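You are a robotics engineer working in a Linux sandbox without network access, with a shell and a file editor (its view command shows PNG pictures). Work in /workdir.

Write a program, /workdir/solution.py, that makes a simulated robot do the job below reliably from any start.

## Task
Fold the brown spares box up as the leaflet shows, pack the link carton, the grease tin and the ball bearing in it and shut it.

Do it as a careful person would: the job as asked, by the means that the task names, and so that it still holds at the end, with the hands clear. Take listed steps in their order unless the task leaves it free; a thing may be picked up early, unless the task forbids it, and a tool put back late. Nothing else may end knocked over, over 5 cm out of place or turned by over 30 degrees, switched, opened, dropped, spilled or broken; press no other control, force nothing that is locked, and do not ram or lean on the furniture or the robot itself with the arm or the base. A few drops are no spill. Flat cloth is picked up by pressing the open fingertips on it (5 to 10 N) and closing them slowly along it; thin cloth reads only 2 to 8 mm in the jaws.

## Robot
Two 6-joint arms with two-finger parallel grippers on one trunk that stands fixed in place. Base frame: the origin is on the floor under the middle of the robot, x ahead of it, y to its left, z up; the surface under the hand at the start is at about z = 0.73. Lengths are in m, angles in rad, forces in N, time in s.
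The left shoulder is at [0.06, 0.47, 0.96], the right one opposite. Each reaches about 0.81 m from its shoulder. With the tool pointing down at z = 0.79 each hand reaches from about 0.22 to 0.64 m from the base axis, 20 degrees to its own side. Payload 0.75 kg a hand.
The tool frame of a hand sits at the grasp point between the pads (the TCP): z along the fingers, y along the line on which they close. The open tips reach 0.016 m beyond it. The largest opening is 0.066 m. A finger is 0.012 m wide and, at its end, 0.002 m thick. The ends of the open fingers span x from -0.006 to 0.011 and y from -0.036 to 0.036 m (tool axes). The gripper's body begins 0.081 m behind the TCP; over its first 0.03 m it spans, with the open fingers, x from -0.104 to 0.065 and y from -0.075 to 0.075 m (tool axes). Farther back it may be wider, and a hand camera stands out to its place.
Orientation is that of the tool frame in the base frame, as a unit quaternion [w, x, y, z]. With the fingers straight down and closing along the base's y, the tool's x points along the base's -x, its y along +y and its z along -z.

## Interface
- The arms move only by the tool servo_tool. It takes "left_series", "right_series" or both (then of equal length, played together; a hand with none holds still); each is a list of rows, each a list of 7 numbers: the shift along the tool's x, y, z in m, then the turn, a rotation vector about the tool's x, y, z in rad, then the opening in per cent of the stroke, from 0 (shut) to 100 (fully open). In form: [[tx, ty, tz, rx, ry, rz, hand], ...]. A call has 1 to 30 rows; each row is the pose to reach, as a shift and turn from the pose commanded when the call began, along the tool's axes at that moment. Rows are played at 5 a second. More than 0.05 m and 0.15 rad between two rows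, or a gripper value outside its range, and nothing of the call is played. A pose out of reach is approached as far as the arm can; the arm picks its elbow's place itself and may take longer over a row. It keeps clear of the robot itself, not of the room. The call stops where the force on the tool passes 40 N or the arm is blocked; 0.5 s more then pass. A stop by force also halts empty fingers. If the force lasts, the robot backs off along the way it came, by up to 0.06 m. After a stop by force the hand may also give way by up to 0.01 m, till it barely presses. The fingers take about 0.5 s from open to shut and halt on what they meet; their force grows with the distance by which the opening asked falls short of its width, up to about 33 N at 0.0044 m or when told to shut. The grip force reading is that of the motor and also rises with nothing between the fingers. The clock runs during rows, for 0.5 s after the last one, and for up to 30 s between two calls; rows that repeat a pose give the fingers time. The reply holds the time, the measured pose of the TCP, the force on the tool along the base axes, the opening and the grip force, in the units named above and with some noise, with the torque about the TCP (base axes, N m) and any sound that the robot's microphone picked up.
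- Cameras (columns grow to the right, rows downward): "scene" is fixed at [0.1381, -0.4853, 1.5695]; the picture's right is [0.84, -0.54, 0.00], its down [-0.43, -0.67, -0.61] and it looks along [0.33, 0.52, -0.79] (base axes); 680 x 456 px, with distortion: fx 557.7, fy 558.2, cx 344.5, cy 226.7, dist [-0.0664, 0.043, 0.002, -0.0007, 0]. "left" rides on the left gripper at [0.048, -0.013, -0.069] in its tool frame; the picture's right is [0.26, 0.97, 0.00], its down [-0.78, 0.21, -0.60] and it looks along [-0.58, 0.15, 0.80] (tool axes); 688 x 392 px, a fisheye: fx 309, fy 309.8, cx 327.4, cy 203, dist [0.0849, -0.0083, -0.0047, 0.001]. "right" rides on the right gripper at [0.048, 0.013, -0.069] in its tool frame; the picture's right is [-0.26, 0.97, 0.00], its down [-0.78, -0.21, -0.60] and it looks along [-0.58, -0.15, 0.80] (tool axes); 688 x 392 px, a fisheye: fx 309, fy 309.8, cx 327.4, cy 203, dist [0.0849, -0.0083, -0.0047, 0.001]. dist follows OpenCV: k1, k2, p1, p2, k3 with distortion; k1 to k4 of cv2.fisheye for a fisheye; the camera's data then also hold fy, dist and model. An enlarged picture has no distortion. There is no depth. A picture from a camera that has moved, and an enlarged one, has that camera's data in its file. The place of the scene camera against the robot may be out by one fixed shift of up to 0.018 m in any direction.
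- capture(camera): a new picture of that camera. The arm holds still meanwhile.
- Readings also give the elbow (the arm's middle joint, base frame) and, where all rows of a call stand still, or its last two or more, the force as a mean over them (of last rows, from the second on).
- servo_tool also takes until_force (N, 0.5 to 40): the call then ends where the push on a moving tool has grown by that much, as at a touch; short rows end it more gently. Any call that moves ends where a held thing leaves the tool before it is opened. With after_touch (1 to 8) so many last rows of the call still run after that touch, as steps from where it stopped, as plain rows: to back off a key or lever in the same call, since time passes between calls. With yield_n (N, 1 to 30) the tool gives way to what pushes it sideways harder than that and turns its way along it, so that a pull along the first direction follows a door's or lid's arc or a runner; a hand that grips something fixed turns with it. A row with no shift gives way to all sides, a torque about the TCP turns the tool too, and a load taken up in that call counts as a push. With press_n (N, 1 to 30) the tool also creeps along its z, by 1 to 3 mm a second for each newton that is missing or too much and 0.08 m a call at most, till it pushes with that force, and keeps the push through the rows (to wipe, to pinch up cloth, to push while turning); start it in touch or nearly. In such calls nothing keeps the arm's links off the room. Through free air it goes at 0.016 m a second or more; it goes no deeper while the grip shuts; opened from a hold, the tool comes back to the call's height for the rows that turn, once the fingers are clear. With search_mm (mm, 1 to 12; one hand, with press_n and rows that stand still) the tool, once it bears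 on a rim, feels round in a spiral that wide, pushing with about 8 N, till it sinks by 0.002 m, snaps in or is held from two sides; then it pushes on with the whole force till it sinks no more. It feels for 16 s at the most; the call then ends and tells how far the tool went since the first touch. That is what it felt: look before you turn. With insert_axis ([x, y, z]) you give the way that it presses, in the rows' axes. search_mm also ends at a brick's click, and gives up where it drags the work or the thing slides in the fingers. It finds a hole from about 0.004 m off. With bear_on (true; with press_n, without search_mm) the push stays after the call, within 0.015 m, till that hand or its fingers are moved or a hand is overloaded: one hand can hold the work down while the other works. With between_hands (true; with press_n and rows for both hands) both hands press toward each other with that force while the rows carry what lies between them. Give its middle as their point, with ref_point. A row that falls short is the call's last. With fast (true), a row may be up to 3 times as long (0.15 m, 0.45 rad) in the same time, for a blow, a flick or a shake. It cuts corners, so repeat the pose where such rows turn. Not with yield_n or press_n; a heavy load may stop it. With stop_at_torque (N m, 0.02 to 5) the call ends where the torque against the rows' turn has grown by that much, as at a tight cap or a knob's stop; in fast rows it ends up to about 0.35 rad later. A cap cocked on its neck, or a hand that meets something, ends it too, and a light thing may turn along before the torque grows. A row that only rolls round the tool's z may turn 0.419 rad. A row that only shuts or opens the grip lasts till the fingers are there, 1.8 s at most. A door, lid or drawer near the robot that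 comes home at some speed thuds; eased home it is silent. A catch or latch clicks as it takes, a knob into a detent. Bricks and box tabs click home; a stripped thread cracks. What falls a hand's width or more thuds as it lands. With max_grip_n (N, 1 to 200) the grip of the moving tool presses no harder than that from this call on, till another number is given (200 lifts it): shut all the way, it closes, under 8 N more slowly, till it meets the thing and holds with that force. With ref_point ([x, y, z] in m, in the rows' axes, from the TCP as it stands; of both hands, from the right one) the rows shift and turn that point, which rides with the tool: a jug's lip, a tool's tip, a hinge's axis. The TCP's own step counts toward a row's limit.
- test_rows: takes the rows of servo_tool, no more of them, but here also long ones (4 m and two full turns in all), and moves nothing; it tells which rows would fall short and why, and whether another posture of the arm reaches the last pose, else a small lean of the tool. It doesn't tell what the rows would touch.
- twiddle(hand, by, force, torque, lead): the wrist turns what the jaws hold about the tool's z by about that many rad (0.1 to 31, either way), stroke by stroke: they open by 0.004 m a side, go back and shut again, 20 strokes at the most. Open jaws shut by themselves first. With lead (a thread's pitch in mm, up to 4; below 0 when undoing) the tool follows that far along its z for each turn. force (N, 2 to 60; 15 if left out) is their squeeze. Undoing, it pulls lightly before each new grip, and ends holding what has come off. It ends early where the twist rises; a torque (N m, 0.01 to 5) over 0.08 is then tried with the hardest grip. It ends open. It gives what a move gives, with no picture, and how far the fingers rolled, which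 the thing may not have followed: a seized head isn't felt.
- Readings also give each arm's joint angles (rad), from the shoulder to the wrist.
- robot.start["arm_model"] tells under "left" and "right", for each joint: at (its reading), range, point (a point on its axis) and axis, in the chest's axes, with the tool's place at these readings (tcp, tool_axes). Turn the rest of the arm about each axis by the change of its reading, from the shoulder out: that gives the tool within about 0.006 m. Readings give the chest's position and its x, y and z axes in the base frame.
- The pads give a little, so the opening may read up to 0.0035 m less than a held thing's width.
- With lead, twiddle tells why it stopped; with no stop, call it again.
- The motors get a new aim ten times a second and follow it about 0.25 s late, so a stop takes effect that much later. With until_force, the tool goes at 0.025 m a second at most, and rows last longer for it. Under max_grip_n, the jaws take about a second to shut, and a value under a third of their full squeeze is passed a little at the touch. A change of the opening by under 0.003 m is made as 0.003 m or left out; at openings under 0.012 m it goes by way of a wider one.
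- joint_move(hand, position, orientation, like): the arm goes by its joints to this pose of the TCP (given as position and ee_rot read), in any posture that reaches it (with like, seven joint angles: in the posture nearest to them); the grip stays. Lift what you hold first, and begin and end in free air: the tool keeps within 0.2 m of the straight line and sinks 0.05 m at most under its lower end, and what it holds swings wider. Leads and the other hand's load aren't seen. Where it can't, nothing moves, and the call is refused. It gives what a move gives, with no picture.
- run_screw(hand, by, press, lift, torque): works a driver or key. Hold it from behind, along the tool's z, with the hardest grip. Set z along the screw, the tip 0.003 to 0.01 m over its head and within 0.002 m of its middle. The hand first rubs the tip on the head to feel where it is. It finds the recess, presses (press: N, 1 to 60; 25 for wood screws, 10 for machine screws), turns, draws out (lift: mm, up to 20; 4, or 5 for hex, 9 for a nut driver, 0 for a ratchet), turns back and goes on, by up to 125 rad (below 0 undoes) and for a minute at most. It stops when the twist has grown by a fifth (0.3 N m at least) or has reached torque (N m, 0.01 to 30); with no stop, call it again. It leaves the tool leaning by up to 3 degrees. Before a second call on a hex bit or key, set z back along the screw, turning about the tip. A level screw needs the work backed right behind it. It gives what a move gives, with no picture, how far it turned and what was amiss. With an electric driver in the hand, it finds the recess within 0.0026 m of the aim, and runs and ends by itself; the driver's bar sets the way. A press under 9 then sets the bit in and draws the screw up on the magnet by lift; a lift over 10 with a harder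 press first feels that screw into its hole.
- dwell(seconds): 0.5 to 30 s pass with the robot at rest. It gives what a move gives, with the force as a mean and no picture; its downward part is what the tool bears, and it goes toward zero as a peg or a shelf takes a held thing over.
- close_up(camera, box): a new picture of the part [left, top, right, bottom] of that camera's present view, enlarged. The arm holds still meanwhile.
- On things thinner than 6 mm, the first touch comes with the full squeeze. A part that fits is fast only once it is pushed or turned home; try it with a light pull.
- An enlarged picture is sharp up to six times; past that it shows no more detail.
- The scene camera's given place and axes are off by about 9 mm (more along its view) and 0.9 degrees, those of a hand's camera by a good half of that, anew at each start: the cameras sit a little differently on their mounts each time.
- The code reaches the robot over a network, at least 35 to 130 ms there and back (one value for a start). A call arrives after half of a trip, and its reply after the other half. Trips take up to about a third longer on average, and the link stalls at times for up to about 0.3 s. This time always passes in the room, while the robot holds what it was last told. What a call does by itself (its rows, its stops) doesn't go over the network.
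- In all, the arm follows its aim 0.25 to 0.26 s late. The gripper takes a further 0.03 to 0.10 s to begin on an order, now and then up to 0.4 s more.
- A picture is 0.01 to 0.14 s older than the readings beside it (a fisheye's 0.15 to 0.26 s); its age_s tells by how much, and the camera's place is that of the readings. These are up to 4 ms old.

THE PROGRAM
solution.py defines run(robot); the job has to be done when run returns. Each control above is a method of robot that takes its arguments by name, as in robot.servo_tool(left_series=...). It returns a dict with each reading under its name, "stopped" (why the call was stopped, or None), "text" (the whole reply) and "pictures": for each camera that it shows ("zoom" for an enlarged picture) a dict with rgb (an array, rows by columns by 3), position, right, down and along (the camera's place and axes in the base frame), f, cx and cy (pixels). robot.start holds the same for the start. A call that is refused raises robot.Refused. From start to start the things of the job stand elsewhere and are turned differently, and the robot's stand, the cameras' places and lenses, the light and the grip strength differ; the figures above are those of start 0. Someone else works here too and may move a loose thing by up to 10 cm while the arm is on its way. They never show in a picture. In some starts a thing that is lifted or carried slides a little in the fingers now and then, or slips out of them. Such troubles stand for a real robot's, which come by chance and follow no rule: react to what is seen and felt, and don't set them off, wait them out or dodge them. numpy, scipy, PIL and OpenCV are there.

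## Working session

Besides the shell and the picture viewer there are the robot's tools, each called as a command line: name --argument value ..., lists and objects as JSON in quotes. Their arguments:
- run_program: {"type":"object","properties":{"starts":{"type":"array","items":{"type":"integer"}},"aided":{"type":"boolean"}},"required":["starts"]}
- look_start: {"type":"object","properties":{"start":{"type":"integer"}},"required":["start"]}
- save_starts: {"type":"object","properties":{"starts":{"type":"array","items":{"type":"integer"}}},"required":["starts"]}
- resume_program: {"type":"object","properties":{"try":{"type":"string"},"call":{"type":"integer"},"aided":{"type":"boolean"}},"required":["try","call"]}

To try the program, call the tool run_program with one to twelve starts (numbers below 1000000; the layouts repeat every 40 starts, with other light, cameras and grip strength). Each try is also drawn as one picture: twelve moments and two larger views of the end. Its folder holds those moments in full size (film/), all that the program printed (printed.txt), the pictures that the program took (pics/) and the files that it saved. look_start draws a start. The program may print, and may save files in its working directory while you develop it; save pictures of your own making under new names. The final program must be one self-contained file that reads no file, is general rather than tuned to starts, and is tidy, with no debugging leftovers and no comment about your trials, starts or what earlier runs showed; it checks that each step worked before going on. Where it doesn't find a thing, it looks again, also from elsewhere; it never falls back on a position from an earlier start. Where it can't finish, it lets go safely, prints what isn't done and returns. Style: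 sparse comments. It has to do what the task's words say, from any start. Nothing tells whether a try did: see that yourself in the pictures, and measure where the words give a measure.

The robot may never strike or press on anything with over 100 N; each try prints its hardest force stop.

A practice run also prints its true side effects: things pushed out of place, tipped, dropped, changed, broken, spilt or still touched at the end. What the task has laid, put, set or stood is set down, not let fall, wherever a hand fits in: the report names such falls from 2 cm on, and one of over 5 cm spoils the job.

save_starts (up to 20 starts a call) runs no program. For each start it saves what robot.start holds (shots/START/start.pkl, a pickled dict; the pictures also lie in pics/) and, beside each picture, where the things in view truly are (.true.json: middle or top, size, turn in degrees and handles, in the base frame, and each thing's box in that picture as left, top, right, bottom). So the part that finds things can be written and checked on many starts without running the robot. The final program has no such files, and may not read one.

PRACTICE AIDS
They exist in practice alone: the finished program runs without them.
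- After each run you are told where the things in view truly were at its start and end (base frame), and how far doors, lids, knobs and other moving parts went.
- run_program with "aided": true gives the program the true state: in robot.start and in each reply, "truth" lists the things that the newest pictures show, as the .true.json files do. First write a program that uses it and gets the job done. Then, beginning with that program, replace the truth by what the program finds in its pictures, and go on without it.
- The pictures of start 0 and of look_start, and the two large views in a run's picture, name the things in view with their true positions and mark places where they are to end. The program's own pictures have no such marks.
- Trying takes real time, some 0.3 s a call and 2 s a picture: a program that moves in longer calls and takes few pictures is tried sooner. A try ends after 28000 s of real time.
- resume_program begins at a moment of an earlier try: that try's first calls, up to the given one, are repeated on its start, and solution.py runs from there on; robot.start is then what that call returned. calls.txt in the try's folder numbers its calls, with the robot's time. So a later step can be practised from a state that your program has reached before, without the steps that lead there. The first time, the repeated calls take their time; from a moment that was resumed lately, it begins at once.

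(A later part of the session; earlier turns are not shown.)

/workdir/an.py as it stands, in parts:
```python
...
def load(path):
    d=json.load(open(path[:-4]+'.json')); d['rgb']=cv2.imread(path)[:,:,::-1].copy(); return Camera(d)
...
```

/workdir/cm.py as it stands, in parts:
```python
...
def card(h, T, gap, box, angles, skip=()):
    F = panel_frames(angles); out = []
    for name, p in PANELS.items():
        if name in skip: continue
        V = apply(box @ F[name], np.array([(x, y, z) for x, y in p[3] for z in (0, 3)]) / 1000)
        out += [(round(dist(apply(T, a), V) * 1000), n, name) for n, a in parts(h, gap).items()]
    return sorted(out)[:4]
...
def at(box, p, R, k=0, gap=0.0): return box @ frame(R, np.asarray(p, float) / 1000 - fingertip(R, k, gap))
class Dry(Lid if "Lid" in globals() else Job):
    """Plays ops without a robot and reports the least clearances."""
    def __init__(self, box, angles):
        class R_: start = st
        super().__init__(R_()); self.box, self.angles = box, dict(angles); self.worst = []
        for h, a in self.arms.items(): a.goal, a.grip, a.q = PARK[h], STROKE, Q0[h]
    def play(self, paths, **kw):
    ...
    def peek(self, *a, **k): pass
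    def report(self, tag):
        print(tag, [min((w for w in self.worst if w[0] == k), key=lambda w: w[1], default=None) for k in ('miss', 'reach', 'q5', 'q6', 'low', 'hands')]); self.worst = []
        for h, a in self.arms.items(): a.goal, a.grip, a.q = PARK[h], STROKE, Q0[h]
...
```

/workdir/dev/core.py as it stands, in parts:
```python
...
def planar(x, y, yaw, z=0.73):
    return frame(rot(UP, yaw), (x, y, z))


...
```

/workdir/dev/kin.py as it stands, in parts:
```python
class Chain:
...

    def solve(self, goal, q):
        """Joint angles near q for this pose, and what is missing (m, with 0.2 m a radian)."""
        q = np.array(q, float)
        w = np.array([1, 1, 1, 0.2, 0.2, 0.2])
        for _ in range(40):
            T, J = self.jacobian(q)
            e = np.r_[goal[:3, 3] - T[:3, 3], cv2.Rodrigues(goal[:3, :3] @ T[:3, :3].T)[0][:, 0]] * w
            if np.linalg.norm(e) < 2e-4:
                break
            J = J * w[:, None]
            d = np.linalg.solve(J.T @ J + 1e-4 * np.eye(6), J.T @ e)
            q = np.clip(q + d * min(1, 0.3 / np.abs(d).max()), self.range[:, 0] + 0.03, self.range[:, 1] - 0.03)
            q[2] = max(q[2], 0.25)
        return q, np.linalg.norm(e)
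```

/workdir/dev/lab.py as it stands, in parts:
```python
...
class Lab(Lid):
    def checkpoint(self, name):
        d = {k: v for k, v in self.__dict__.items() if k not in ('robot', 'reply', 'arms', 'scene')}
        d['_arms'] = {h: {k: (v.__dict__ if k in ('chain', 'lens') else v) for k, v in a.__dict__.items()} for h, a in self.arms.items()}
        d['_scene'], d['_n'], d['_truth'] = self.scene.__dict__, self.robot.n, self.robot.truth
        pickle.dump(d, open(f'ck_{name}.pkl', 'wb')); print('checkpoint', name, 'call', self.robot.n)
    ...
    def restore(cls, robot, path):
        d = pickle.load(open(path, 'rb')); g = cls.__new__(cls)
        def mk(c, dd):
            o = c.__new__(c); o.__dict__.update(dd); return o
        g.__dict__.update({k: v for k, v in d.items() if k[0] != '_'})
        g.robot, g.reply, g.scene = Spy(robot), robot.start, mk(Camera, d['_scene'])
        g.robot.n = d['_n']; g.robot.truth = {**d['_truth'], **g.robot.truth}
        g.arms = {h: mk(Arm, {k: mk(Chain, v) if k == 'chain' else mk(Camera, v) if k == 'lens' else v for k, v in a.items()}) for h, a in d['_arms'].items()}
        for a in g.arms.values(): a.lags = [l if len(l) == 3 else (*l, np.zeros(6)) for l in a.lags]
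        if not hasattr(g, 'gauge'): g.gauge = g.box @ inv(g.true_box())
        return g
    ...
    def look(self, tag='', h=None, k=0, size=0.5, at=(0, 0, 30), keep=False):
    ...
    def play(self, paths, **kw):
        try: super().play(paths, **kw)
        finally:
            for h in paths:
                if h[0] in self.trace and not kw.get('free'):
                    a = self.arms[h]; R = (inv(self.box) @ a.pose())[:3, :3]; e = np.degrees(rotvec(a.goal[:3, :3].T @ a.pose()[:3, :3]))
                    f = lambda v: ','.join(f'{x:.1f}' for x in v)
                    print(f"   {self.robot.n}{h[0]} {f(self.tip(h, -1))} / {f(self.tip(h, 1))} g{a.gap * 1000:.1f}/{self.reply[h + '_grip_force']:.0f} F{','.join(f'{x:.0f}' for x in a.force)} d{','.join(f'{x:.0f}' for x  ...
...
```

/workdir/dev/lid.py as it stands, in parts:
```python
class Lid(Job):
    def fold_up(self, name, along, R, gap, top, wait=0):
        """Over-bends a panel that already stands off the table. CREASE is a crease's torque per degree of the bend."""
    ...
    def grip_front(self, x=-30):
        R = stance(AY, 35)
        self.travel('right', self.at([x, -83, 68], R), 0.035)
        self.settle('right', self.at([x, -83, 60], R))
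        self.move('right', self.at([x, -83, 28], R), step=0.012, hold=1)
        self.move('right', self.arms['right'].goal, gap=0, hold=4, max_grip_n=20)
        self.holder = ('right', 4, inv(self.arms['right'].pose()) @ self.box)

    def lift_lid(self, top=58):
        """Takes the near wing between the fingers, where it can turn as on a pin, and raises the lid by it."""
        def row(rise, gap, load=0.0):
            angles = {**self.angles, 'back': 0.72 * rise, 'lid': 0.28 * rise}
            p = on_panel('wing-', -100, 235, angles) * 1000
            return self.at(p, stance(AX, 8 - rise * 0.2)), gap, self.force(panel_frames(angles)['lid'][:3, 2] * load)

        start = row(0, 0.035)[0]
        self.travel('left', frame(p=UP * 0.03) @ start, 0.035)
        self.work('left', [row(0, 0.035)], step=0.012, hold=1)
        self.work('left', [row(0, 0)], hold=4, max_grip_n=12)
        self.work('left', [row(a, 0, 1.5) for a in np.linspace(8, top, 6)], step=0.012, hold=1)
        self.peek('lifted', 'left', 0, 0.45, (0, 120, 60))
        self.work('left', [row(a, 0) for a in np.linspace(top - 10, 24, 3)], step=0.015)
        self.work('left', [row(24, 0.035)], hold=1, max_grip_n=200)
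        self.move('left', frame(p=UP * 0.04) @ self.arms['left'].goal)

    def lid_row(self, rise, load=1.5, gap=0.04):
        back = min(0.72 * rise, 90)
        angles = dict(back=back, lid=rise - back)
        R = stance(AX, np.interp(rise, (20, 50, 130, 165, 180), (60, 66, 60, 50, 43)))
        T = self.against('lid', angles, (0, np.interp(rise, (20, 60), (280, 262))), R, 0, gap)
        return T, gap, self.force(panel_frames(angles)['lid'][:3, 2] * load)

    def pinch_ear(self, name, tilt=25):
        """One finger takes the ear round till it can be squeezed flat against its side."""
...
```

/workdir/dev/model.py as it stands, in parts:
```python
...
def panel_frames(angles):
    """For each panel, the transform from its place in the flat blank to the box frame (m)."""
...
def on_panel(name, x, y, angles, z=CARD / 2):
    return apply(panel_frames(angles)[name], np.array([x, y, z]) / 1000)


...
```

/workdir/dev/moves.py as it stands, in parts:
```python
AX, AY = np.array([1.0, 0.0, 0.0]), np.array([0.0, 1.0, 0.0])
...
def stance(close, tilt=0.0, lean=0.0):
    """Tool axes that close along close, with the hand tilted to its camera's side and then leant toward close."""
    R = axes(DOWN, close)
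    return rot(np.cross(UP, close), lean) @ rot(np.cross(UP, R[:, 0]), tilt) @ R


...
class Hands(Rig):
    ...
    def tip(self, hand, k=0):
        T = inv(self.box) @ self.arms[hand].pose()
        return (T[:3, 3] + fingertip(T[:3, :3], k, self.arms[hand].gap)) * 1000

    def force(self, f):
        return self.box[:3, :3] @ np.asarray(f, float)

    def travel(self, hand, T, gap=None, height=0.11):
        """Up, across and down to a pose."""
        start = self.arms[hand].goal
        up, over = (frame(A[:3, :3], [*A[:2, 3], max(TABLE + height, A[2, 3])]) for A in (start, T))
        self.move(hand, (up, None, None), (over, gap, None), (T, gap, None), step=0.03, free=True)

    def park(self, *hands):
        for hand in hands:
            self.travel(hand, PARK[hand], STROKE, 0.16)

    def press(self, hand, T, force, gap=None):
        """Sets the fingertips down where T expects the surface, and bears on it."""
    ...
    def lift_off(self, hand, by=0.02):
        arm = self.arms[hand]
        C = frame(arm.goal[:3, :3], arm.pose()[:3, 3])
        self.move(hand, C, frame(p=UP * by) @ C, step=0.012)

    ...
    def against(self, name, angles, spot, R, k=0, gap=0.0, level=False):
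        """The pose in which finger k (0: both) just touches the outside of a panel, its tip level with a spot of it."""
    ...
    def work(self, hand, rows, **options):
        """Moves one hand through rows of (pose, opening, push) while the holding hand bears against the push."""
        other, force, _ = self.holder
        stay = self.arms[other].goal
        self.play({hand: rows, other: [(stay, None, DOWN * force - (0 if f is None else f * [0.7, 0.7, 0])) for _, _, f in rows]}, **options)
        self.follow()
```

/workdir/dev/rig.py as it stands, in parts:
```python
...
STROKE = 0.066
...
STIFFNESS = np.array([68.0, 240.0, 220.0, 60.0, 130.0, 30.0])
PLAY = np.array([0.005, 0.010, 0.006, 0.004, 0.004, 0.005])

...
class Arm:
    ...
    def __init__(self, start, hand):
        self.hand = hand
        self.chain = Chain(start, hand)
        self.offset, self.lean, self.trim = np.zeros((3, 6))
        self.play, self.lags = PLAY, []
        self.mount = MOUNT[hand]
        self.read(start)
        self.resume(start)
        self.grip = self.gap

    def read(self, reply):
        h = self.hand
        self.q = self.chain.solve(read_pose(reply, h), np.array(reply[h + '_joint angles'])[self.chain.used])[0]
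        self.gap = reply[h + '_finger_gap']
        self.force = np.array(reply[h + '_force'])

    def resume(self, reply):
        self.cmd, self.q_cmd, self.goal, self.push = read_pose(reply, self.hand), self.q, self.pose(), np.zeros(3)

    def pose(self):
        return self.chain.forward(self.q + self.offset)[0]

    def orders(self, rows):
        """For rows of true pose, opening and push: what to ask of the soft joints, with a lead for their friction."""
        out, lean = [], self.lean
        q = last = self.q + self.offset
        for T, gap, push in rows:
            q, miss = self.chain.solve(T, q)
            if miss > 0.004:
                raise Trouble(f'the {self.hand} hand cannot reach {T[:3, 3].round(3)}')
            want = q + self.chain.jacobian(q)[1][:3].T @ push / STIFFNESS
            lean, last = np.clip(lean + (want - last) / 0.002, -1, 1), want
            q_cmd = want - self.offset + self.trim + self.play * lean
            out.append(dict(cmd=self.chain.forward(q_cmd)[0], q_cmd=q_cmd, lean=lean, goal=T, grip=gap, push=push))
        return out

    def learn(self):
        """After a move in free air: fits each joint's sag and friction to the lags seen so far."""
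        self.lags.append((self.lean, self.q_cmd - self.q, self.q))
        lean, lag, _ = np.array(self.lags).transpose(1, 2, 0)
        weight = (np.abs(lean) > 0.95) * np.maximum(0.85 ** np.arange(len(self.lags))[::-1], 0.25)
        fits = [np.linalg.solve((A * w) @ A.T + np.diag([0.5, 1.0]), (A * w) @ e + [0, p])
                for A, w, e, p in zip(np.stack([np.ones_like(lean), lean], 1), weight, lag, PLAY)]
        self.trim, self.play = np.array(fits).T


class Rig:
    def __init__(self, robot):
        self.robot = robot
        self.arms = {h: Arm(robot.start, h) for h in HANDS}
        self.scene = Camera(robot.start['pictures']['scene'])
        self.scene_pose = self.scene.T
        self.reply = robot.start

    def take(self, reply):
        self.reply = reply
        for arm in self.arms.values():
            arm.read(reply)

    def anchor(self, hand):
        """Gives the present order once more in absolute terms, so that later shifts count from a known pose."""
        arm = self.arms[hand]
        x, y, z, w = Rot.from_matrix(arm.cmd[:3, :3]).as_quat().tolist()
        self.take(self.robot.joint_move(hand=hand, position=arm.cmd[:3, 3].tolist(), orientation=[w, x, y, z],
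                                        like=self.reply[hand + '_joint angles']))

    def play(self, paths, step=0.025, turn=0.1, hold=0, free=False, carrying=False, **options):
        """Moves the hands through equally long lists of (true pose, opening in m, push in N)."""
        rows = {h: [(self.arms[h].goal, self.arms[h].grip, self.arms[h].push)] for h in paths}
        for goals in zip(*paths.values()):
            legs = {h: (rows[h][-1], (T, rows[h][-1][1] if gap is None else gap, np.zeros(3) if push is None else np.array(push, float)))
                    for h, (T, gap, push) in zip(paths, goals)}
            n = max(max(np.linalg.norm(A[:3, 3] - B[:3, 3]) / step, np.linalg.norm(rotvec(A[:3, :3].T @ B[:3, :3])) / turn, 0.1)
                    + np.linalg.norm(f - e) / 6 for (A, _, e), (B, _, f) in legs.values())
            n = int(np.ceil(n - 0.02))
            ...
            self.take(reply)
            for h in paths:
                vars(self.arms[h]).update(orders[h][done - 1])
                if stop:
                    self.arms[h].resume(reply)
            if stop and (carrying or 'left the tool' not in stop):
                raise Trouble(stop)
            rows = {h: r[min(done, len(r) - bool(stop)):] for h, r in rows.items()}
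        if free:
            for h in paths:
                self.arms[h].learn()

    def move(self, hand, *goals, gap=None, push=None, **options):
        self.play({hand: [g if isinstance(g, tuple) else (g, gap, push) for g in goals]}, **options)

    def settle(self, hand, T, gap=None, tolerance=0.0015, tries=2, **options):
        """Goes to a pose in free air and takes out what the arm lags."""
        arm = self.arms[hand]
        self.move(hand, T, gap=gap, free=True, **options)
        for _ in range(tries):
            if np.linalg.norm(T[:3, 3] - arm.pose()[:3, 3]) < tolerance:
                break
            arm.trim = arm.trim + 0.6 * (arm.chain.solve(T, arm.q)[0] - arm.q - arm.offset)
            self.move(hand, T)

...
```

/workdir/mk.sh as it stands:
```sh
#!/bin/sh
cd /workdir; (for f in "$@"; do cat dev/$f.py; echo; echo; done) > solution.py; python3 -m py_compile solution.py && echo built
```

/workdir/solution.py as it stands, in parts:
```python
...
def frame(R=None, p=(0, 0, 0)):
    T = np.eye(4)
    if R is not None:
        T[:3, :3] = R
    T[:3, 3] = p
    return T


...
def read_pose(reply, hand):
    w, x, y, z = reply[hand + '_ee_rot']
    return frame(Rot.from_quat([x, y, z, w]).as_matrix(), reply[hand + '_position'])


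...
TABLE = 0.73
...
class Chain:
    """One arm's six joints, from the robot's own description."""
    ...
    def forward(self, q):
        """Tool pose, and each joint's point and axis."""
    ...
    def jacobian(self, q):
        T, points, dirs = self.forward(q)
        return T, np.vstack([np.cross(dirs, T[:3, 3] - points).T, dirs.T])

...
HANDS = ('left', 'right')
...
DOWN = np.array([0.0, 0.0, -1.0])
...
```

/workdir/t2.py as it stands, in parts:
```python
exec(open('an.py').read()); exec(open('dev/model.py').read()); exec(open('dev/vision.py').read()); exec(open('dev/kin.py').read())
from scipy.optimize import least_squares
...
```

```bash
cd /workdir && cat > t6.py <<'EOF'
import pickle, sys
from solution import *
np.set_printoptions(suppress=True, linewidth=200, precision=1, formatter={'float':lambda x:'%5.2f'%x})
def grav(C,q):
    T,P,D=C.forward(q); pts=[(P[1]+P[2])/2,(P[2]+P[4])/2,(P[4]*0.6+T[:3,3]*0.4)]; m=[0.8,0.9,1.1]; first=[1,3,5]
    return np.array([sum(mm*9.81*np.cross(p-P[j],DOWN)@D[j] for p,mm,f in zip(pts,m,first) if j<=f) for j in range(6)])
rows=[]
for s in (12,3,7,21):
    log,st=pickle.load(open(f'runs/061_start{s}/lags.pkl','rb'))
    for h in HANDS:
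        C=Chain(st,h)
        for l in log:
            l=l[h]; T,J=C.jacobian(l['q']); rows.append((s,(l['q_cmd']-l['q'])*1000,l['lean'],grav(C,l['q']),J,l['hold'],l['i'],l['f']))
S,lag,lean,G,J,hold,I,F=[np.array(x) for x in zip(*rows)]
pred=np.zeros_like(lag)
for j in range(6):
    ok=np.abs(lean[:,j])>0.95
    A=np.c_[lean[:,j],G[:,j],np.abs(G[:,j])*lean[:,j]] if j in (1,2) else np.c_[lean[:,j],G[:,j]] if j in(3,4) else lean[:,[j]]
    x=np.linalg.lstsq(A[ok],lag[ok,j],rcond=1e-6)[0]; pred[:,j]=A@x; r=lag[:,j]-pred[:,j]
    print(j,x,r[ok].std().round(1),r[~ok].std().round(1),(~ok).sum(), 'lean coef by hold/long',[round(np.mean((r*lean[:,j])[ok&m]),1) for m in (hold==0,hold==1,I%3==0,I%3!=0)])
e=np.einsum('nij,nj->ni',J,lag-pred)
for s in (12,3,7,21): print(s,e[S==s].mean(0),e[S==s].std(0),np.abs(e[S==s]).max(0))
print(np.corrcoef((lag-pred).T))
print('force std',F.std(0))
EOF
python3 t6.py
```

```text
0 [ 4.81] 2.5 1.6 4 lean coef by hold/long [np.float64(0.1), np.float64(-0.1), np.float64(-0.3), np.float64(0.2)]
1 [ 3.05 -2.23  1.14] 2.7 3.4 20 lean coef by hold/long [np.float64(0.3), np.float64(-0.3), np.float64(0.2), np.float64(-0.1)]
2 [ 7.37 -2.50  0.22] 3.6 3.6 12 lean coef by hold/long [np.float64(0.4), np.float64(-0.4), np.float64(0.6), np.float64(-0.3)]
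3 [ 2.66 -10.75] 4.7 2.8 71 lean coef by hold/long [np.float64(0.6), np.float64(-0.5), np.float64(0.4), np.float64(-0.2)]
4 [ 2.36 -6.26] 3.5 3.6 20 lean coef by hold/long [np.float64(0.4), np.float64(-0.4), np.float64(0.4), np.float64(-0.2)]
5 [ 5.37] 5.2 4.6 25 lean coef by hold/long [np.float64(0.3), np.float64(-0.3), np.float64(0.5), np.float64(-0.2)]
12 [-0.04 -0.19 -0.04 -0.18  0.43  0.08] [ 0.87  0.71  0.78  2.68  2.49  2.61] [ 3.66  2.17  3.88  6.67  7.59  6.45]
3 [ 0.06  0.12 -0.11 -0.40  0.66  0.29] [ 0.96  0.83  1.02  2.27  2.54  2.77] [ 4.25  2.99  4.49  5.89  7.92  8.41]
7 [-0.14  0.08  0.09 -0.26  1.10  0.12] [ 0.70  0.73  0.69  2.49  2.40  2.97] [ 2.02  2.17  1.98  7.66  7.14  7.39]
21 [-0.21 -0.01 -0.03 -0.02  0.59  0.19] [ 0.66  0.51  0.62  2.27  2.47  2.57] [ 2.79  1.94  4.40  5.13  7.94  7.68]
[[ 1.00 -0.03  0.06 -0.24 -0.26  0.47]
 [-0.03  1.00 -0.61  0.01  0.24 -0.01]
 [ 0.06 -0.61  1.00  0.31 -0.66 -0.25]
 [-0.24  0.01  0.31  1.00 -0.12 -0.79]
 [-0.26  0.24 -0.66 -0.12  1.00  0.02]
 [ 0.47 -0.01 -0.25 -0.79  0.02  1.00]]
force std [ 2.31  1.40  1.31]
```

```bash
cd /workdir
python3 - <<'EOF'
s=open('dev/kin.py').read()
s=s.replace('''    def solve(self, goal, q):''','''    def weight(self, q):
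        """About the torque that the arm's own weight puts on each joint."""
        T, P, D = self.forward(q)
        parts = (((P[1] + P[2]) / 2, 7.8, 1), ((P[2] + P[4]) / 2, 8.8, 3), (0.6 * P[4] + 0.4 * T[:3, 3], 10.8, 5))
        return sum((np.cross(c - P, [0, 0, -w]) * D).sum(1) * (np.arange(6) <= last) for c, w, last in parts)

    def solve(self, goal, q):''')
open('dev/kin.py','w').write(s)
s=open('dev/rig.py').read()
s=s.replace('''PLAY = np.array([0.005, 0.010, 0.006, 0.004, 0.004, 0.005])''','''SAG = np.array([0, 2.23, 2.5, 10.7, 6.3, 0]) / 1000
PLAY = np.array([4.8, 3.0, 5.7, 2.7, 2.4, 5.4]) / 1000
DRAG = np.array([0, 1.14, 0.7, 0, 0, 0]) / 1000''')
s=s.replace('''        self.play, self.lags = PLAY, []
''','')
s=s.replace('''        self.cmd, self.q_cmd, self.goal, self.push = read_pose(reply, self.hand), self.q, self.pose(), np.zeros(3)
''','''        self.cmd, self.goal, self.push, self.adrift = read_pose(reply, self.hand), self.pose(), np.zeros(3), True
''')
s=s.replace('''with a lead for their friction."""''','''with a lead for their sag and friction."""''')
s=s.replace('''            want = q + self.chain.jacobian(q)[1][:3].T @ push / STIFFNESS
''','''            torque, weight = self.chain.jacobian(q)[1][:3].T @ push, self.chain.weight(q)
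            want = q + torque / STIFFNESS
''')
s=s.replace('''self.trim + self.play * lean''','''self.trim - SAG * weight + lean * (PLAY + DRAG * np.abs(weight - torque))''')
s=s.replace("q_cmd=q_cmd, ","")
a=s.index('\n    def learn(self):'); b=s.index('\n\nclass Rig')
s=s[:a]+s[b:]
s=s.replace('''like=self.reply[hand + '_joint angles']))
''','''like=self.reply[hand + '_joint angles']))
        arm.adrift = False
''')
s=s.replace("hold=0, free=False, ","hold=0, ")
s=s.replace('''        if free:
            for h in paths:
                self.arms[h].learn()
''','')
s=s.replace("gap=gap, free=True, ","gap=gap, ")
open('dev/rig.py','w').write(s)
s=open('dev/calib.py').read().replace(", free=True","")
open('dev/calib.py','w').write(s)
s=open('dev/moves.py').read()
s=s.replace('''        start = self.arms[hand].goal
        up, over = (frame(A[:3, :3], [*A[:2, 3], max(TABLE + height, A[2, 3])]) for A in (start, T))
        self.move(hand, (up, None, None), (over, gap, None), (T, gap, None), step=0.03, free=True)
''','''        arm = self.arms[hand]
        up, over = (frame(A[:3, :3], [*A[:2, 3], max(TABLE + height, A[2, 3])]) for A in (arm.goal, T))
        arm.trim = np.zeros(6)
        if arm.adrift:
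            self.move(hand, up)
            self.anchor(hand)
        self.move(hand, (up, None, None), (over, gap, None), (T, gap, None), step=0.03)
''')
open('dev/moves.py','w').write(s)
s=open('dev/lab.py').read()
s=s.replace("        for a in g.arms.values(): a.lags = [l if len(l) == 3 else (*l, np.zeros(6)) for l in a.lags]\n","        for a in g.arms.values(): a.adrift = getattr(a, 'adrift', True)\n")
s=s.replace(" and not kw.get('free')","")
open('dev/lab.py','w').write(s)
EOF
grep -n "free" dev/{rig,moves,pack,job,lid,lab,calib}.py; sed -n 8,55p dev/rig.py; cat runs/052_start12/printed.txt | grep -v "^   " | head -20; tail -22 runs/052_start12/solution.py
```

```text
dev/rig.py:112:        """Goes to a pose in free air and takes out what the arm lags."""
dev/calib.py:9:    """Reachable poses in free air that show the hand camera much of the blank, with the wrist's angles well spread."""


class Trouble(Exception):
    pass


class Arm:
    """Turns true poses of a hand into the poses that its readings and orders use, and back."""

    def __init__(self, start, hand):
        self.hand = hand
        self.chain = Chain(start, hand)
        self.offset, self.lean, self.trim = np.zeros((3, 6))
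        self.mount = MOUNT[hand]
        self.read(start)
        self.resume(start)
        self.grip = self.gap

    def read(self, reply):
        h = self.hand
        self.q = self.chain.solve(read_pose(reply, h), np.array(reply[h + '_joint angles'])[self.chain.used])[0]
        self.gap = reply[h + '_finger_gap']
        self.force = np.array(reply[h + '_force'])

    def resume(self, reply):
        self.cmd, self.goal, self.push, self.adrift = read_pose(reply, self.hand), self.pose(), np.zeros(3), True

    def pose(self):
        return self.chain.forward(self.q + self.offset)[0]

    def orders(self, rows):
        """For rows of true pose, opening and push: what to ask of the soft joints, with a lead for their sag and friction."""
        out, lean = [], self.lean
        q = last = self.q + self.offset
        for T, gap, push in rows:
            q, miss = self.chain.solve(T, q)
            if miss > 0.004:
                raise Trouble(f'the {self.hand} hand cannot reach {T[:3, 3].round(3)}')
            torque, weight = self.chain.jacobian(q)[1][:3].T @ push, self.chain.weight(q)
            want = q + torque / STIFFNESS
            lean, last = np.clip(lean + (want - last) / 0.002, -1, 1), want
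            q_cmd = want - self.offset + self.trim - SAG * weight + lean * (PLAY + DRAG * np.abs(weight - torque))
            out.append(dict(cmd=self.chain.forward(q_cmd)[0], lean=lean, goal=T, grip=gap, push=push))
        return out


class Rig:
    def __init__(self, robot):
wing+  | flap=29 wing+=16 ?????? | off [-1.  1.] 0 
wing+  | flap=29 wing+=31 ?????? | off [-3.  2.] 3 
wing-  | flap=29 wing+=31 wing-=21 ????? | off [ 3. -3.] -2 
checkpoint pried3 call 525
top tip [ 41.5 253.3   8.2] F [ 2.2  1.5 16.6] gap 65 | flap=29 wing+=172 wing-=21 ???? | off [-1. -1.] 0 
wing+  | flap=29 wing+=100 wing-=21 ??? | off [-1. -0.] 0 
top tip [-39.8 260.5  76. ] F [-1.9  2.3  1.2] gap 66 | flap=29 wing+=100 wing-=21 ??? | off [0. 0.] 0 
wing-  | flap=29 wing+=100 wing-=21 ??? | off [0. 1.] 0 
checkpoint wings call 554
    def peek(self, *a, **k): self.look(*a, keep=True, **k)
NAMES = {'left side': 'side-', 'right side': 'side+', 'left front ear': 'fear-', 'right front ear': 'fear+', 'left back ear': 'bear-', 'right back ear': 'bear+',
         'front wall': 'front', 'wall top': 'top', 'inner wall': 'inner', 'back wall': 'back', 'lid': 'lid', 'lid flap': 'flap', 'left lid wing': 'wing-', 'right lid wing': 'wing+'}


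def run(robot):
    g = Lab.restore(robot, '/workdir/runs/049_start12/ck_pried2.pkl'); g.mute = ('bear', 'side', 'fear', 'top', 'inne', 'fron')
    see = lambda t, **k: g.look(t, size=0.3, at=(0, 240, 10), **k)
    for name, close, hinge, out, length, tilt in (('wing+', AX, (77, 235), AX, 41.6, 0), ('wing-', AX, (-77, 235), -AX, 41.6, 0)):
        for i in range(3):
            g.pry('left', close, hinge, out, length, tilt)
            see(f'{name}')
            if g.angles[name] > 20: break
    g.park('left')
    g.checkpoint('pried3')
    for s, n in ((1, 'wing+'), (-1, 'wing-')):
        g.hold('right', (-22 if s > 0 else 34, 173), stance(AX, -22), 20, 0.045)
        g.fold_up(n, 254, stance(AX, 20 if s > 0 else 10, 7 * s), STROKE, 160, 3)
        g.park('left'); g.lift_off('right'); see(n)
    g.checkpoint('wings')
```

```bash
cd /workdir && cat >> dev/lid.py <<'EOF'

    def tuck(self):
        """The right fingertips bend the springy flap in and lead it down behind the front wall, against the left ones at the back."""
        def row(gape, flap, load):
            angles = dict(back=88, lid=92 - gape, flap=flap)
            T = self.against('flap', angles, (0, 322), stance(-AX, 52), 0, 0.05)
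            return T, 0.05, self.force(panel_frames(angles)['flap'][:3, 2] * load)

        def behind(y, load=0):
            return self.against('back', dict(back=90), (0, 126), stance(AX, 48), 0, 0.05) @ frame(), 0.05, self.force([0, -load, 0])

        now = self.angles['flap']
        first = row(28, now, 0)[0]
        self.travel('right', frame(p=self.force([0, -0.012, 0.02])) @ first, 0.05, 0.16)
        self.move('right', row(28, now, 0), row(23, now + 10, 1.5), step=0.008, hold=1)
        self.peek('engaged', 'right', 0, 0.3, (0, -20, 60))
        stop = behind(0)[0]
        self.move('left', frame(p=self.force([0, 0.02, 0.02])) @ self.arms['left'].goal, frame(p=self.force([0, 0.025, 0.045])) @ stop,
                  frame(p=self.force([0, 0.02, 0])) @ stop, gap=0.05)
        self.move('left', behind(0, 1), step=0.008, hold=1)
        self.peek('behind', 'left', 0, 0.3, (0, -20, 60))
        for part in (((21, 88, 4), (19, 105, 6), (17, 112, 7)), ((13, 109, 7), (9.5, 103, 6))):
            self.play({'right': [row(*p) for p in part], 'left': [behind(0, p[2]) for p in part]}, step=0.005, hold=1)
            self.peek('tuck', 'right', 0, 0.3, (0, -20, 60))
        back = frame(p=self.force([0, -0.02, 0.012])) @ self.arms['right'].goal
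        self.play({'right': [(back, None, None)], 'left': [behind(0)]}, step=0.008)
        self.peek('let go', 'right', 0, 0.3, (0, -20, 60))
EOF
./mk.sh core model vision kin rig calib moves pack job lid && sed -i "s/super().__init__(R_()); self.box/super().__init__(R_()); self.anchor = lambda h: None; self.box/" cm.py && cat > t3.py <<'EOF'
from cm import *
A={'side+':90,'side-':90,'bear+':90,'bear-':90,'fear+':90,'fear-':90,'inner':90,'top':90,'front':90,'wing+':98,'wing-':98,'flap':60}
for yc in (-0.126,-0.06):
  B=planar(0.378,yc,-4)
  d=Dry(B,A)
  d.move('left',d.lid_row(152)); d.tuck(); print(d.tip('left'),d.tip('right'),d.arms['right'].q);d.report(yc)
EOF
python3 t3.py; cat > dev/e17.py <<'EOF'
@guarded
def run(robot):
    g = Lab.restore(robot, '/workdir/runs/052_start12/ck_pried3.pkl'); g.mute = ('side', 'fear', 'top', 'inne', 'fron')
    see = lambda t, **k: g.look(t, size=0.3, at=(0, 240, 10), **k)
    g.trace = 'l'
    for s, n in ((1, 'wing+'), (-1, 'wing-')):
        g.hold('right', (-22 if s > 0 else 34, 173), stance(AX, -22), 20, 0.045)
        g.fold_up(n, 254, stance(AX, 20 if s > 0 else 10, 7 * s), STROKE, 166, 5)
        g.park('left'); g.lift_off('right'); see(n); g.trace = ''
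    g.checkpoint('wings')
    g.hold('right', (0, 170), stance(AX, -23), 20, 0.045)
    g.fold_up('flap', 0, stance(AY, 0, 20), 0.04, 120, 0)
    g.park('left'); g.lift_off('right'); see('flap')
    g.checkpoint('flap')
    g.grip_front()
    for n in ('bear-', 'bear+'):
        g.pinch_ear(n, 25 if n == "bear-" else 48); g.look(n, size=0.3, at=(0, 80, 30), keep=True)
    g.checkpoint('ears')
    see = lambda t, **k: g.look(t, size=0.45, at=(0, 100, 50), **k)
    g.lift_lid(); see('released', keep=True)
    rise = g.angles['back'] + g.angles['lid']
    first = g.lid_row(max(rise, 16), 0)
    g.travel('left', frame(p=g.force([0, 0.05, 0])) @ first[0], 0.04)
    g.work('left', [first] + [g.lid_row(r) for r in (28, 38, 50, 60, 75, 90, 105, 122)], step=0.015, hold=1); see('122', keep=True)
    g.move('right', g.arms['right'].goal, gap=0.03, hold=1, max_grip_n=200)
    g.move('right', g.arms['right'].goal @ frame(p=[0, 0, -0.045]))
    g.move('right', frame(p=[0, -0.1, 0]) @ g.arms['right'].goal)
    g.trace = 'lr'
    g.move('left', g.lid_row(138), g.lid_row(152), step=0.01, hold=1); g.look('152', size=0.3, at=(0, 0, 60), keep=True)
    g.checkpoint('over')
    g.tuck()
    g.checkpoint('tucked')
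EOF
./mk.sh core model vision kin rig calib moves pack job lid lab e17
```

```text
built
[-0.01 91.32 37.3 ] [ -0.01 -96.04  64.44] [ 0.26  0.44  2.26  1.53  0.84 -2.57]
-0.126 [('miss', -0.0, 'left'), ('reach', -0.555, 'left'), ('q5', 0.46, 'left'), ('q6', -2.6, 'right'), ('low', 46, 'cam', 'left'), ('hands', 48, 'fa', 'fb', array([ -0., -76., 115.]))]
[-0.01 91.31 37.3 ] [ -0.01 -96.04  64.45] [ 0.45  0.48  2.17  1.65  0.75 -2.5 ]
-0.06 [('miss', -0.0, 'left'), ('reach', -0.503, 'left'), ('q5', 0.48, 'left'), ('q6', -2.52, 'right'), ('low', 46, 'cam', 'left'), ('hands', 48, 'fa', 'fb', array([ -0., -76., 115.]))]
built
```

resume_program --try "052_start12" --call 525 --aided true

```text
start 12: the program ran to its end; ended at 989 s after 91 calls; force stops 0; side effects: spares box flap is still touched; picture: runs/062_start12/film.png
truly, at the start (base frame, m): brown spares box middle [0.421, 0.032, 0.731], turned -1.0 degrees; link carton middle [0.562, -0.223, 0.739], turned -148.0 degrees; brown spares box inside top [0.421, 0.034, 0.733], turned -1.0 degrees; grease tin middle [0.316, -0.218, 0.739], turned 109.0 degrees; ball bearing middle [0.461, -0.201, 0.739], turned -28.0 degrees; brown spares box left side middle [0.314, 0.034, 0.731], turned to 0.0 degrees (shut 90.0, open 0.0); brown spares box left back ear middle [0.316, 0.145, 0.731], turned to 0.0 degrees (shut 90.0, open 0.0); brown spares box back wall middle [0.423, 0.144, 0.731], turned to -0.0 degrees (shut 90.0, open 0.0); wheel fork middle [0.404, -0.439, 0.751], turned -88.0 degrees; brown spares box left front ear middle [0.312, -0.078, 0.731], turned to -0.0 degrees (shut 90.0, open 0.0); brown spares box left lid wing middle [0.329, 0.255, 0.731], turned to 0.0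 degrees (shut 90.0, open 0.0); brown spares box inner wall middle [0.417, -0.136, 0.731], turned to 0.0 degrees (shut 90.0, open 0.0); brown spares box front wall middle [0.418, -0.08, 0.731], turned to -0.0 degrees (shut 90.0, open 0.0); brown spares box lid middle [0.425, 0.25, 0.731], turned to 0.0 degrees (shut 90.0, open 0.0); wheel fork middle [0.274, -0.437, 0.751], turned -92.0 degrees; wheel fork middle [0.404, -0.509, 0.751], turned -93.0 degrees
truly, at the end (base frame, m): brown spares box middle [0.375, -0.19, 0.731], turned -5.0 degrees; link carton middle [0.381, -0.165, 0.742], turned 174.0 degrees; brown spares box inside top [0.375, -0.188, 0.733], turned -5.0 degrees; grease tin middle [0.342, -0.208, 0.742], turned 104.0 degrees; ball bearing middle [0.411, -0.213, 0.742], turned -32.0 degrees; brown spares box wall top middle [0.368, -0.273, 0.782], turned to 87.7 degrees (shut 90.0, open 0.0); brown spares box lid middle [0.388, -0.028, 0.834], turned to 28.6 degrees (shut 90.0, open 0.0); brown spares box inner wall middle [0.369, -0.269, 0.757], turned to 91.4 degrees (shut 90.0, open 0.0); brown spares box back wall middle [0.383, -0.083, 0.746], turned to 35.9 degrees (shut 90.0, open 0.0); brown spares box front wall middle [0.368, -0.276, 0.757], turned to 89.4 degrees (shut 90.0, open 0.0); brown spares box left lid wing middle [0.307, -0.037, 0.846], turned to 81.9 degrees (shut 90.0, open 0.0); brown spares box left back ear middle [0.328, -0.103, 0.756], turned to 90.7 degrees (shut 90.0, open 0.0); brown spares box left side middle [0.294, -0.183, 0.757], turned to 90.0 degrees (shut 90.0, open 0.0); brown spares box right lid wing middle [0.461, -0.05, 0.846], turned to 95.6 degrees (shut 90.0, open 0.0); brown spares box right back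 ear middle [0.435, -0.111, 0.756], turned to 90.5 degrees (shut 90.0, open 0.0); brown spares box right side middle [0.456, -0.196, 0.757], turned to 90.1 degrees (shut 90.0, open 0.0)
truly, parts that move: brown spares box left side turns from 90 (shut) to 0 (open) degrees: 0 at the start, 0 to 90.2 on the way, 90 at the end; brown spares box left back ear turns from 90 (shut) to 0 (open) degrees: 0 at the start, 0 to 172 on the way, 90.7 at the end; brown spares box back wall turns from 90 (shut) to 0 (open) degrees: -0 at the start, -0 to 90.6 on the way, 35.9 at the end; brown spares box left front ear turns from 90 (shut) to 0 (open) degrees: -0 at the start, -0 to -0 on the way, -0 at the end; brown spares box left lid wing turns from 90 (shut) to 0 (open) degrees: 0 at the start, 0 to 172 on the way, 81.9 at the end; brown spares box inner wall turns from 90 (shut) to 0 (open) degrees: 0 at the start, 0 to 91.8 on the way, 91.4 at the end; brown spares box front wall turns from 90 (shut) to 0 (open) degrees: -0 at the start, -0 to 90.3 on the way, 89.4 at the end; brown spares box lid turns from 90 (shut) to 0 (open) degrees: 0 at the start, -1.5 to 41.9 on the way, 28.6 at the end
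ear-=65 flap=63 wing+=96 wing-=102 ??? | off [-1. -1.] 0 
checkpoint flap call 571
pinched tip [-77.2  41.8  19.3] F [-1.2  6.1  1.9] gap 8 | bear+=72 bear-=172 wing+=96 wing-=102 ??? | off [0. 1.] 0 
bear-  | bear+=72 bear-=91 wing+=96 wing-=102 ??? | off [0. 1.] 0 
pinched tip [78.9 41.  19.5] F [-3.5  5.5  1.1] gap 8 | bear+=172 bear-=91 wing+=96 wing-=102 ??? | off [-1.  1.] 0 
bear+  | bear+=135 bear-=91 wing+=96 wing-=102 ??? | off [-0.  1.] 0 
checkpoint ears call 587
lifted tip [-74.  156.9 129.5] F [-1.7  5.3 -0.1] gap 2 | back=47 bear-=91 flap=63 lid=7 wing+=96 wing-=91 ??? | off [1. 0.] -1 
released  | back=11 bear-=91 flap=63 wing+=96 wing-=90 ??? | off [-1.  1.] 0 
122  | back=90 bear-=91 flap=63 lid=28 wing+=96 wing-=90 ??? | off [1. 1.] -1 
   603l -14.7,-24.0,124.6 / 26.7,-23.6,124.6 g41.4/1 F-3,8,9 d6,-2,15 r-0.5,-1.6,-0.2
152  | back=91 bear+=91 bear-=91 flap=63 lid=41 wing+=96 wing-=82 ??? | off [  6. -46.] -4 
checkpoint over call 604
   605r 24.8,-95.3,128.2 / -25.0,-94.5,128.6 g49.8/0 F-2,-3,1 d-1,-7,-6 r0.4,0.6,1.0
   606r 23.2,-76.8,94.2 / -26.8,-76.8,94.5 g50.0/0 F-0,-0,2 d-2,1,-1 r-0.2,0.3,0.2
engaged tip [ -1.8 -76.8  94.3] F [-0.4 -0.2  1.6] gap 50 | back=89 bear-=91 flap=64 lid=42 wing+=96 wing-=82 ??? | off [  9. -47.] -2 
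   608l -24.1,110.7,38.3 / 25.7,110.7,38.6 g49.8/0 F-3,4,3 d1,-1,1 r-0.2,-0.1,0.2
   609l -22.4,89.5,43.2 / 27.4,89.6,43.6 g49.8/0 F-4,6,5 d2,-2,6 r-0.4,-0.7,0.3
behind tip [ 2.5 89.5 43.4] F [-3.6  6.5  4.6] gap 50 | back=36 bear+=91 bear-=91 lid=34 wing+=96 wing-=82 ??? | off [  8. -52.] -1 
   611r 19.7,-59.3,75.3 / -30.3,-60.4,75.1 g50.0/0 F-3,-2,2 d-4,11,2 r-0.8,-0.6,-1.0
   611l -31.5,78.5,46.8 / 18.3,78.0,46.9 g49.8/0 F2,2,-0 d-7,-12,9 r0.3,-1.2,0.4
tuck tip [ -5.3 -59.9  75.2] F [-2.7 -2.4  2.3] gap 50 | back=42 bear+=91 bear-=91 lid=27 wing+=96 wing-=82 ??? | off [  6. -60.] 0 
   613r 20.1,-66.3,55.3 / -29.9,-67.4,55.0 g50.0/0 F1,0,2 d-4,9,3 r-0.8,-0.7,-1.1
   613l -34.1,81.4,43.2 / 15.7,80.4,43.5 g49.8/0 F1,3,5 d-10,-10,6 r0.6,-0.8,1.0
tuck tip [ -4.9 -66.8  55.2] F [0.6 0.4 1.8] gap 50 | back=37 bear+=91 bear-=91 flap=86 lid=32 wing+=96 wing-=82 ??? | off [  5. -61.] 1 
   615r 25.2,-96.4,64.4 / -24.8,-96.3,64.3 g50.0/0 F3,0,-3 d0,-0,-0 r0.1,0.0,-0.0
   615l -25.6,90.5,38.4 / 24.2,90.2,38.4 g49.8/0 F-1,0,2 d-1,-1,1 r0.3,0.0,0.3
let go tip [  0.2 -96.4  64.3] F [ 2.6  0.5 -2.9] gap 50 | back=36 bear+=90 bear-=91 flap=90 lid=29 wing+=96 wing-=82 ??? | off [  8. -63.] -1 
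checkpoint tucked call 616
```

```bash
cd /workdir && head -24 runs/062_start12/printed.txt
```

```text
   533l -154.4,599.9,255.3 / -159.0,665.2,254.4 g65.5/0 F-1,-1,-3 d-0,2,1 r0.8,-0.9,-0.1
   535l 59.5,254.0,17.9 / 124.6,254.1,10.0 g65.5/0 F1,-1,1 d-1,0,0 r-0.1,-0.1,-0.1
   536l 6.3,255.4,39.8 / 71.8,255.4,32.5 g65.9/2 F7,-1,-3 d3,1,2 r-0.6,0.0,0.2
   537l -23.1,255.3,17.1 / 41.3,254.2,8.6 g64.9/0 F1,1,19 d-5,1,-2 r0.8,0.6,0.7
top tip [ 40.9 254.3   8.6] F [ 0.3  1.7 19.4] gap 65 | bear+=72 bear-=65 flap=29 wing+=172 wing-=21 ???? | off [-1. -1.] 0 
   540l 18.5,254.6,39.1 / 83.4,254.7,30.8 g65.5/0 F-4,2,1 d0,1,0 r0.2,0.0,-0.2
   541l -150.2,599.6,256.3 / -154.5,665.0,256.2 g65.5/0 F-0,-0,-2 d1,1,2 r0.1,-0.0,-0.2
wing+  | bear+=72 bear-=65 flap=29 wing+=102 wing-=21 ??? | off [-1. -1.] 0 
top tip [-45.4 259.    7.5] F [-3.5  2.6 16.7] gap 66 | bear+=72 bear-=65 flap=29 wing+=96 wing-=172 ???? | off [-0.  1.] 0 
wing-  | bear+=72 bear-=65 flap=29 wing+=96 wing-=102 ???? | off [-0.  1.] 0 
checkpoint wings call 557
top tip [  0.9 285.7  27.5] F [-0.8  5.2  1.9] gap 40 | bear+=72 bear-=65 flap=121 wing+=96 wing-=102 ??? | off [-1. -1.] 0 
flap  | bear+=72 bear-=65 flap=63 wing+=96 wing-=102 ??? | off [-1. -1.] 0 
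checkpoint flap call 571
pinched tip [-77.2  41.8  19.3] F [-1.2  6.1  1.9] gap 8 | bear+=72 bear-=172 wing+=96 wing-=102 ??? | off [0. 1.] 0 
bear-  | bear+=72 bear-=91 wing+=96 wing-=102 ??? | off [0. 1.] 0 
pinched tip [78.9 41.  19.5] F [-3.5  5.5  1.1] gap 8 | bear+=172 bear-=91 wing+=96 wing-=102 ??? | off [-1.  1.] 0 
bear+  | bear+=135 bear-=91 wing+=96 wing-=102 ??? | off [-0.  1.] 0 
checkpoint ears call 587
lifted tip [-74.  156.9 129.5] F [-1.7  5.3 -0.1] gap 2 | back=47 bear-=91 flap=63 lid=7 wing+=96 wing-=91 ??? | off [1. 0.] -1 
released  | back=11 bear-=91 flap=63 wing+=96 wing-=90 ??? | off [-1.  1.] 0 
122  | back=90 bear-=91 flap=63 lid=28 wing+=96 wing-=90 ??? | off [1. 1.] -1 
   603l -14.7,-24.0,124.6 / 26.7,-23.6,124.6 g41.4/1 F-3,8,9 d6,-2,15 r-0.5,-1.6,-0.2
152  | back=91 bear+=91 bear-=91 flap=63 lid=41 wing+=96 wing-=82 ??? | off [  6. -46.] -4 
```

```bash
cd /workdir && python3 - <<'EOF'
s=open('dev/lid.py').read()
a=s.index('    def lift_lid'); b=s.index('    def lid_row')
s=s[:a]+'''    def lift_lid(self, top=56):
        """Takes the flap between the fingers and pulls the back wall and the lid off the table by it."""
        def row(rise, gap, load=0.0):
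            flap = min(self.angles['flap'], 104 - rise)
            angles = dict(back=0.85 * rise, lid=0.15 * rise, flap=flap)
            p = on_panel('flap', 0, 322, angles) * 1000
            return self.at(p, stance(AY, 10, 90 - rise - flap)), gap, self.force(panel_frames(angles)['lid'][:3, 2] * load)

        self.travel('left', row(0, 0.03)[0] @ frame(p=[0, 0, -0.035]), 0.03)
        self.work('left', [row(0, 0.03)], step=0.012, hold=1)
        self.work('left', [row(0, 0)], hold=4, max_grip_n=12)
        self.work('left', [row(a, 0, 1.5) for a in np.linspace(8, top, 6)], step=0.012, hold=2)
        self.peek('lifted', 'left', 0, 0.45, (0, 120, 60))
        self.work('left', [row(a, 0) for a in np.linspace(top - 10, 24, 3)], step=0.015)
        self.work('left', [row(22, 0.03)], hold=1, max_grip_n=200)
        self.move('left', self.arms['left'].goal @ frame(p=[0, 0, -0.04]))

'''+s[b:]
open('dev/lid.py','w').write(s)
EOF
./mk.sh core model vision kin rig calib moves pack job lid && cat > t3.py <<'EOF'
from cm import *
A={'side+':90,'side-':90,'bear+':90,'bear-':90,'fear+':90,'fear-':90,'inner':90,'top':90,'front':90,'wing+':102,'wing-':102,'flap':63}
for yc in (-0.126,):
  B=planar(0.378,yc,-4)
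  d=Dry(B,A)
  d.grip_front(); d.lift_lid(); d.report(yc)
  for x,gap in ((34,0.045),(25,0.03),(15,0.03),(0,0.03),(0,0.045)):
    for s,n in ((1,'wing+'),(-1,'wing-')):
      d=Dry(B,{**A,n:25,'flap':29})
      d.hold('right', (-x*s, 173), stance(AX, -22), 20, gap); c=card('right',d.arms['right'].goal,gap,B,A,('lid',))[:2]
      d.fold_up(n, 254, stance(AX, 20 if s > 0 else 10, 7 * s), STROKE, 166, 0); print(x,gap,n,c,min((w for w in d.worst if w[0]=='hands'),key=lambda w:w[1]))
EOF
python3 t3.py
```

```text
built
-0.126 [('miss', -0.0, 'right'), ('reach', -0.557, 'left'), ('q5', 0.38, 'left'), ('q6', -2.27, 'right'), ('low', 59, 'cam', 'right'), None]
34 0.045 wing+ [(-1, 'fa', 'wing-'), (21, 'fa', 'back')] ('hands', 23, 'dummy', 'cam', array([-34., 173.,   1.]))
34 0.045 wing- [(-1, 'fb', 'wing+'), (21, 'fb', 'back')] ('hands', 16, 'dummy', 'motor', array([ 34., 173.,   1.]))
25 0.03 wing+ [(14, 'fa', 'wing-'), (21, 'fb', 'back')] ('hands', 21, 'dummy', 'cam', array([-25., 173.,   1.]))
25 0.03 wing- [(15, 'fb', 'wing+'), (21, 'fb', 'back')] ('hands', 15, 'dummy', 'motor', array([ 25., 173.,   1.]))
15 0.03 wing+ [(21, 'fa', 'back'), (21, 'fb', 'back')] ('hands', 20, 'dummy', 'cam', array([-15., 173.,   1.]))
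15 0.03 wing- [(21, 'fa', 'back'), (22, 'fb', 'back')] ('hands', 14, 'dummy', 'cam', array([ 15., 173.,   1.]))
0 0.03 wing+ [(21, 'fa', 'back'), (21, 'fb', 'back')] ('hands', 18, 'dummy', 'cam', array([ -0., 173.,   1.]))
0 0.03 wing- [(21, 'fb', 'back'), (23, 'fa', 'back')] ('hands', 5, 'dummy', 'cam', array([ -0., 173.,   1.]))
0 0.045 wing+ [(21, 'fb', 'back'), (22, 'fa', 'back')] ('hands', 18, 'dummy', 'cam', array([ -0., 173.,   1.]))
0 0.045 wing- [(21, 'fb', 'back'), (22, 'fa', 'back')] ('hands', 4, 'dummy', 'cam', array([ -0., 173.,   1.]))
```

```bash
cd /workdir
cat > dev/e17.py <<'EOF'
@guarded
def run(robot):
    g = Lab.restore(robot, '/workdir/runs/062_start12/ck_flap.pkl'); g.mute = ('side', 'fear', 'top', 'inne', 'fron')
    g.grip_front()
    for n in ('bear-', 'bear+'):
        g.pinch_ear(n, 25 if n == "bear-" else 48); g.look(n, size=0.3, at=(0, 80, 30), keep=True)
    g.checkpoint('ears')
    see = lambda t, **k: g.look(t, size=0.45, at=(0, 100, 50), **k)
    g.lift_lid(); see('released', keep=True)
    rise = g.angles['back'] + g.angles['lid']
    first = g.lid_row(max(rise, 16), 0)
    g.travel('left', frame(p=g.force([0, 0.05, 0])) @ first[0], 0.04)
    g.work('left', [first] + [g.lid_row(r) for r in (28, 38, 50, 60, 75, 90, 105, 122)], step=0.015, hold=1); see('122', keep=True)
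    g.move('right', g.arms['right'].goal, gap=0.03, hold=1, max_grip_n=200)
    g.move('right', g.arms['right'].goal @ frame(p=[0, 0, -0.045]))
    g.move('right', frame(p=[0, -0.1, 0]) @ g.arms['right'].goal)
    g.trace = 'lr'
    g.move('left', g.lid_row(138), g.lid_row(152), step=0.01, hold=1); g.look('152', size=0.3, at=(0, 0, 60))
    g.checkpoint('over')
    if g.angles['lid'] < 50: return
    g.tuck()
    g.checkpoint('tucked')
    g.park('left')
    g.press('right', g.at([0, -55, 55], stance(-AX, 30)), 5, 0.05); g.look('pressed', size=0.3, at=(0, 0, 60), keep=True)
    g.lift_off('right'); g.look('off', size=0.3, at=(0, 0, 60), keep=True)
    g.take(g.robot.dwell(seconds=20)); g.look('later', size=0.3, at=(0, 0, 60), keep=True)
EOF
./mk.sh core model vision kin rig calib moves pack job lid lab e17
```

```text
built
```

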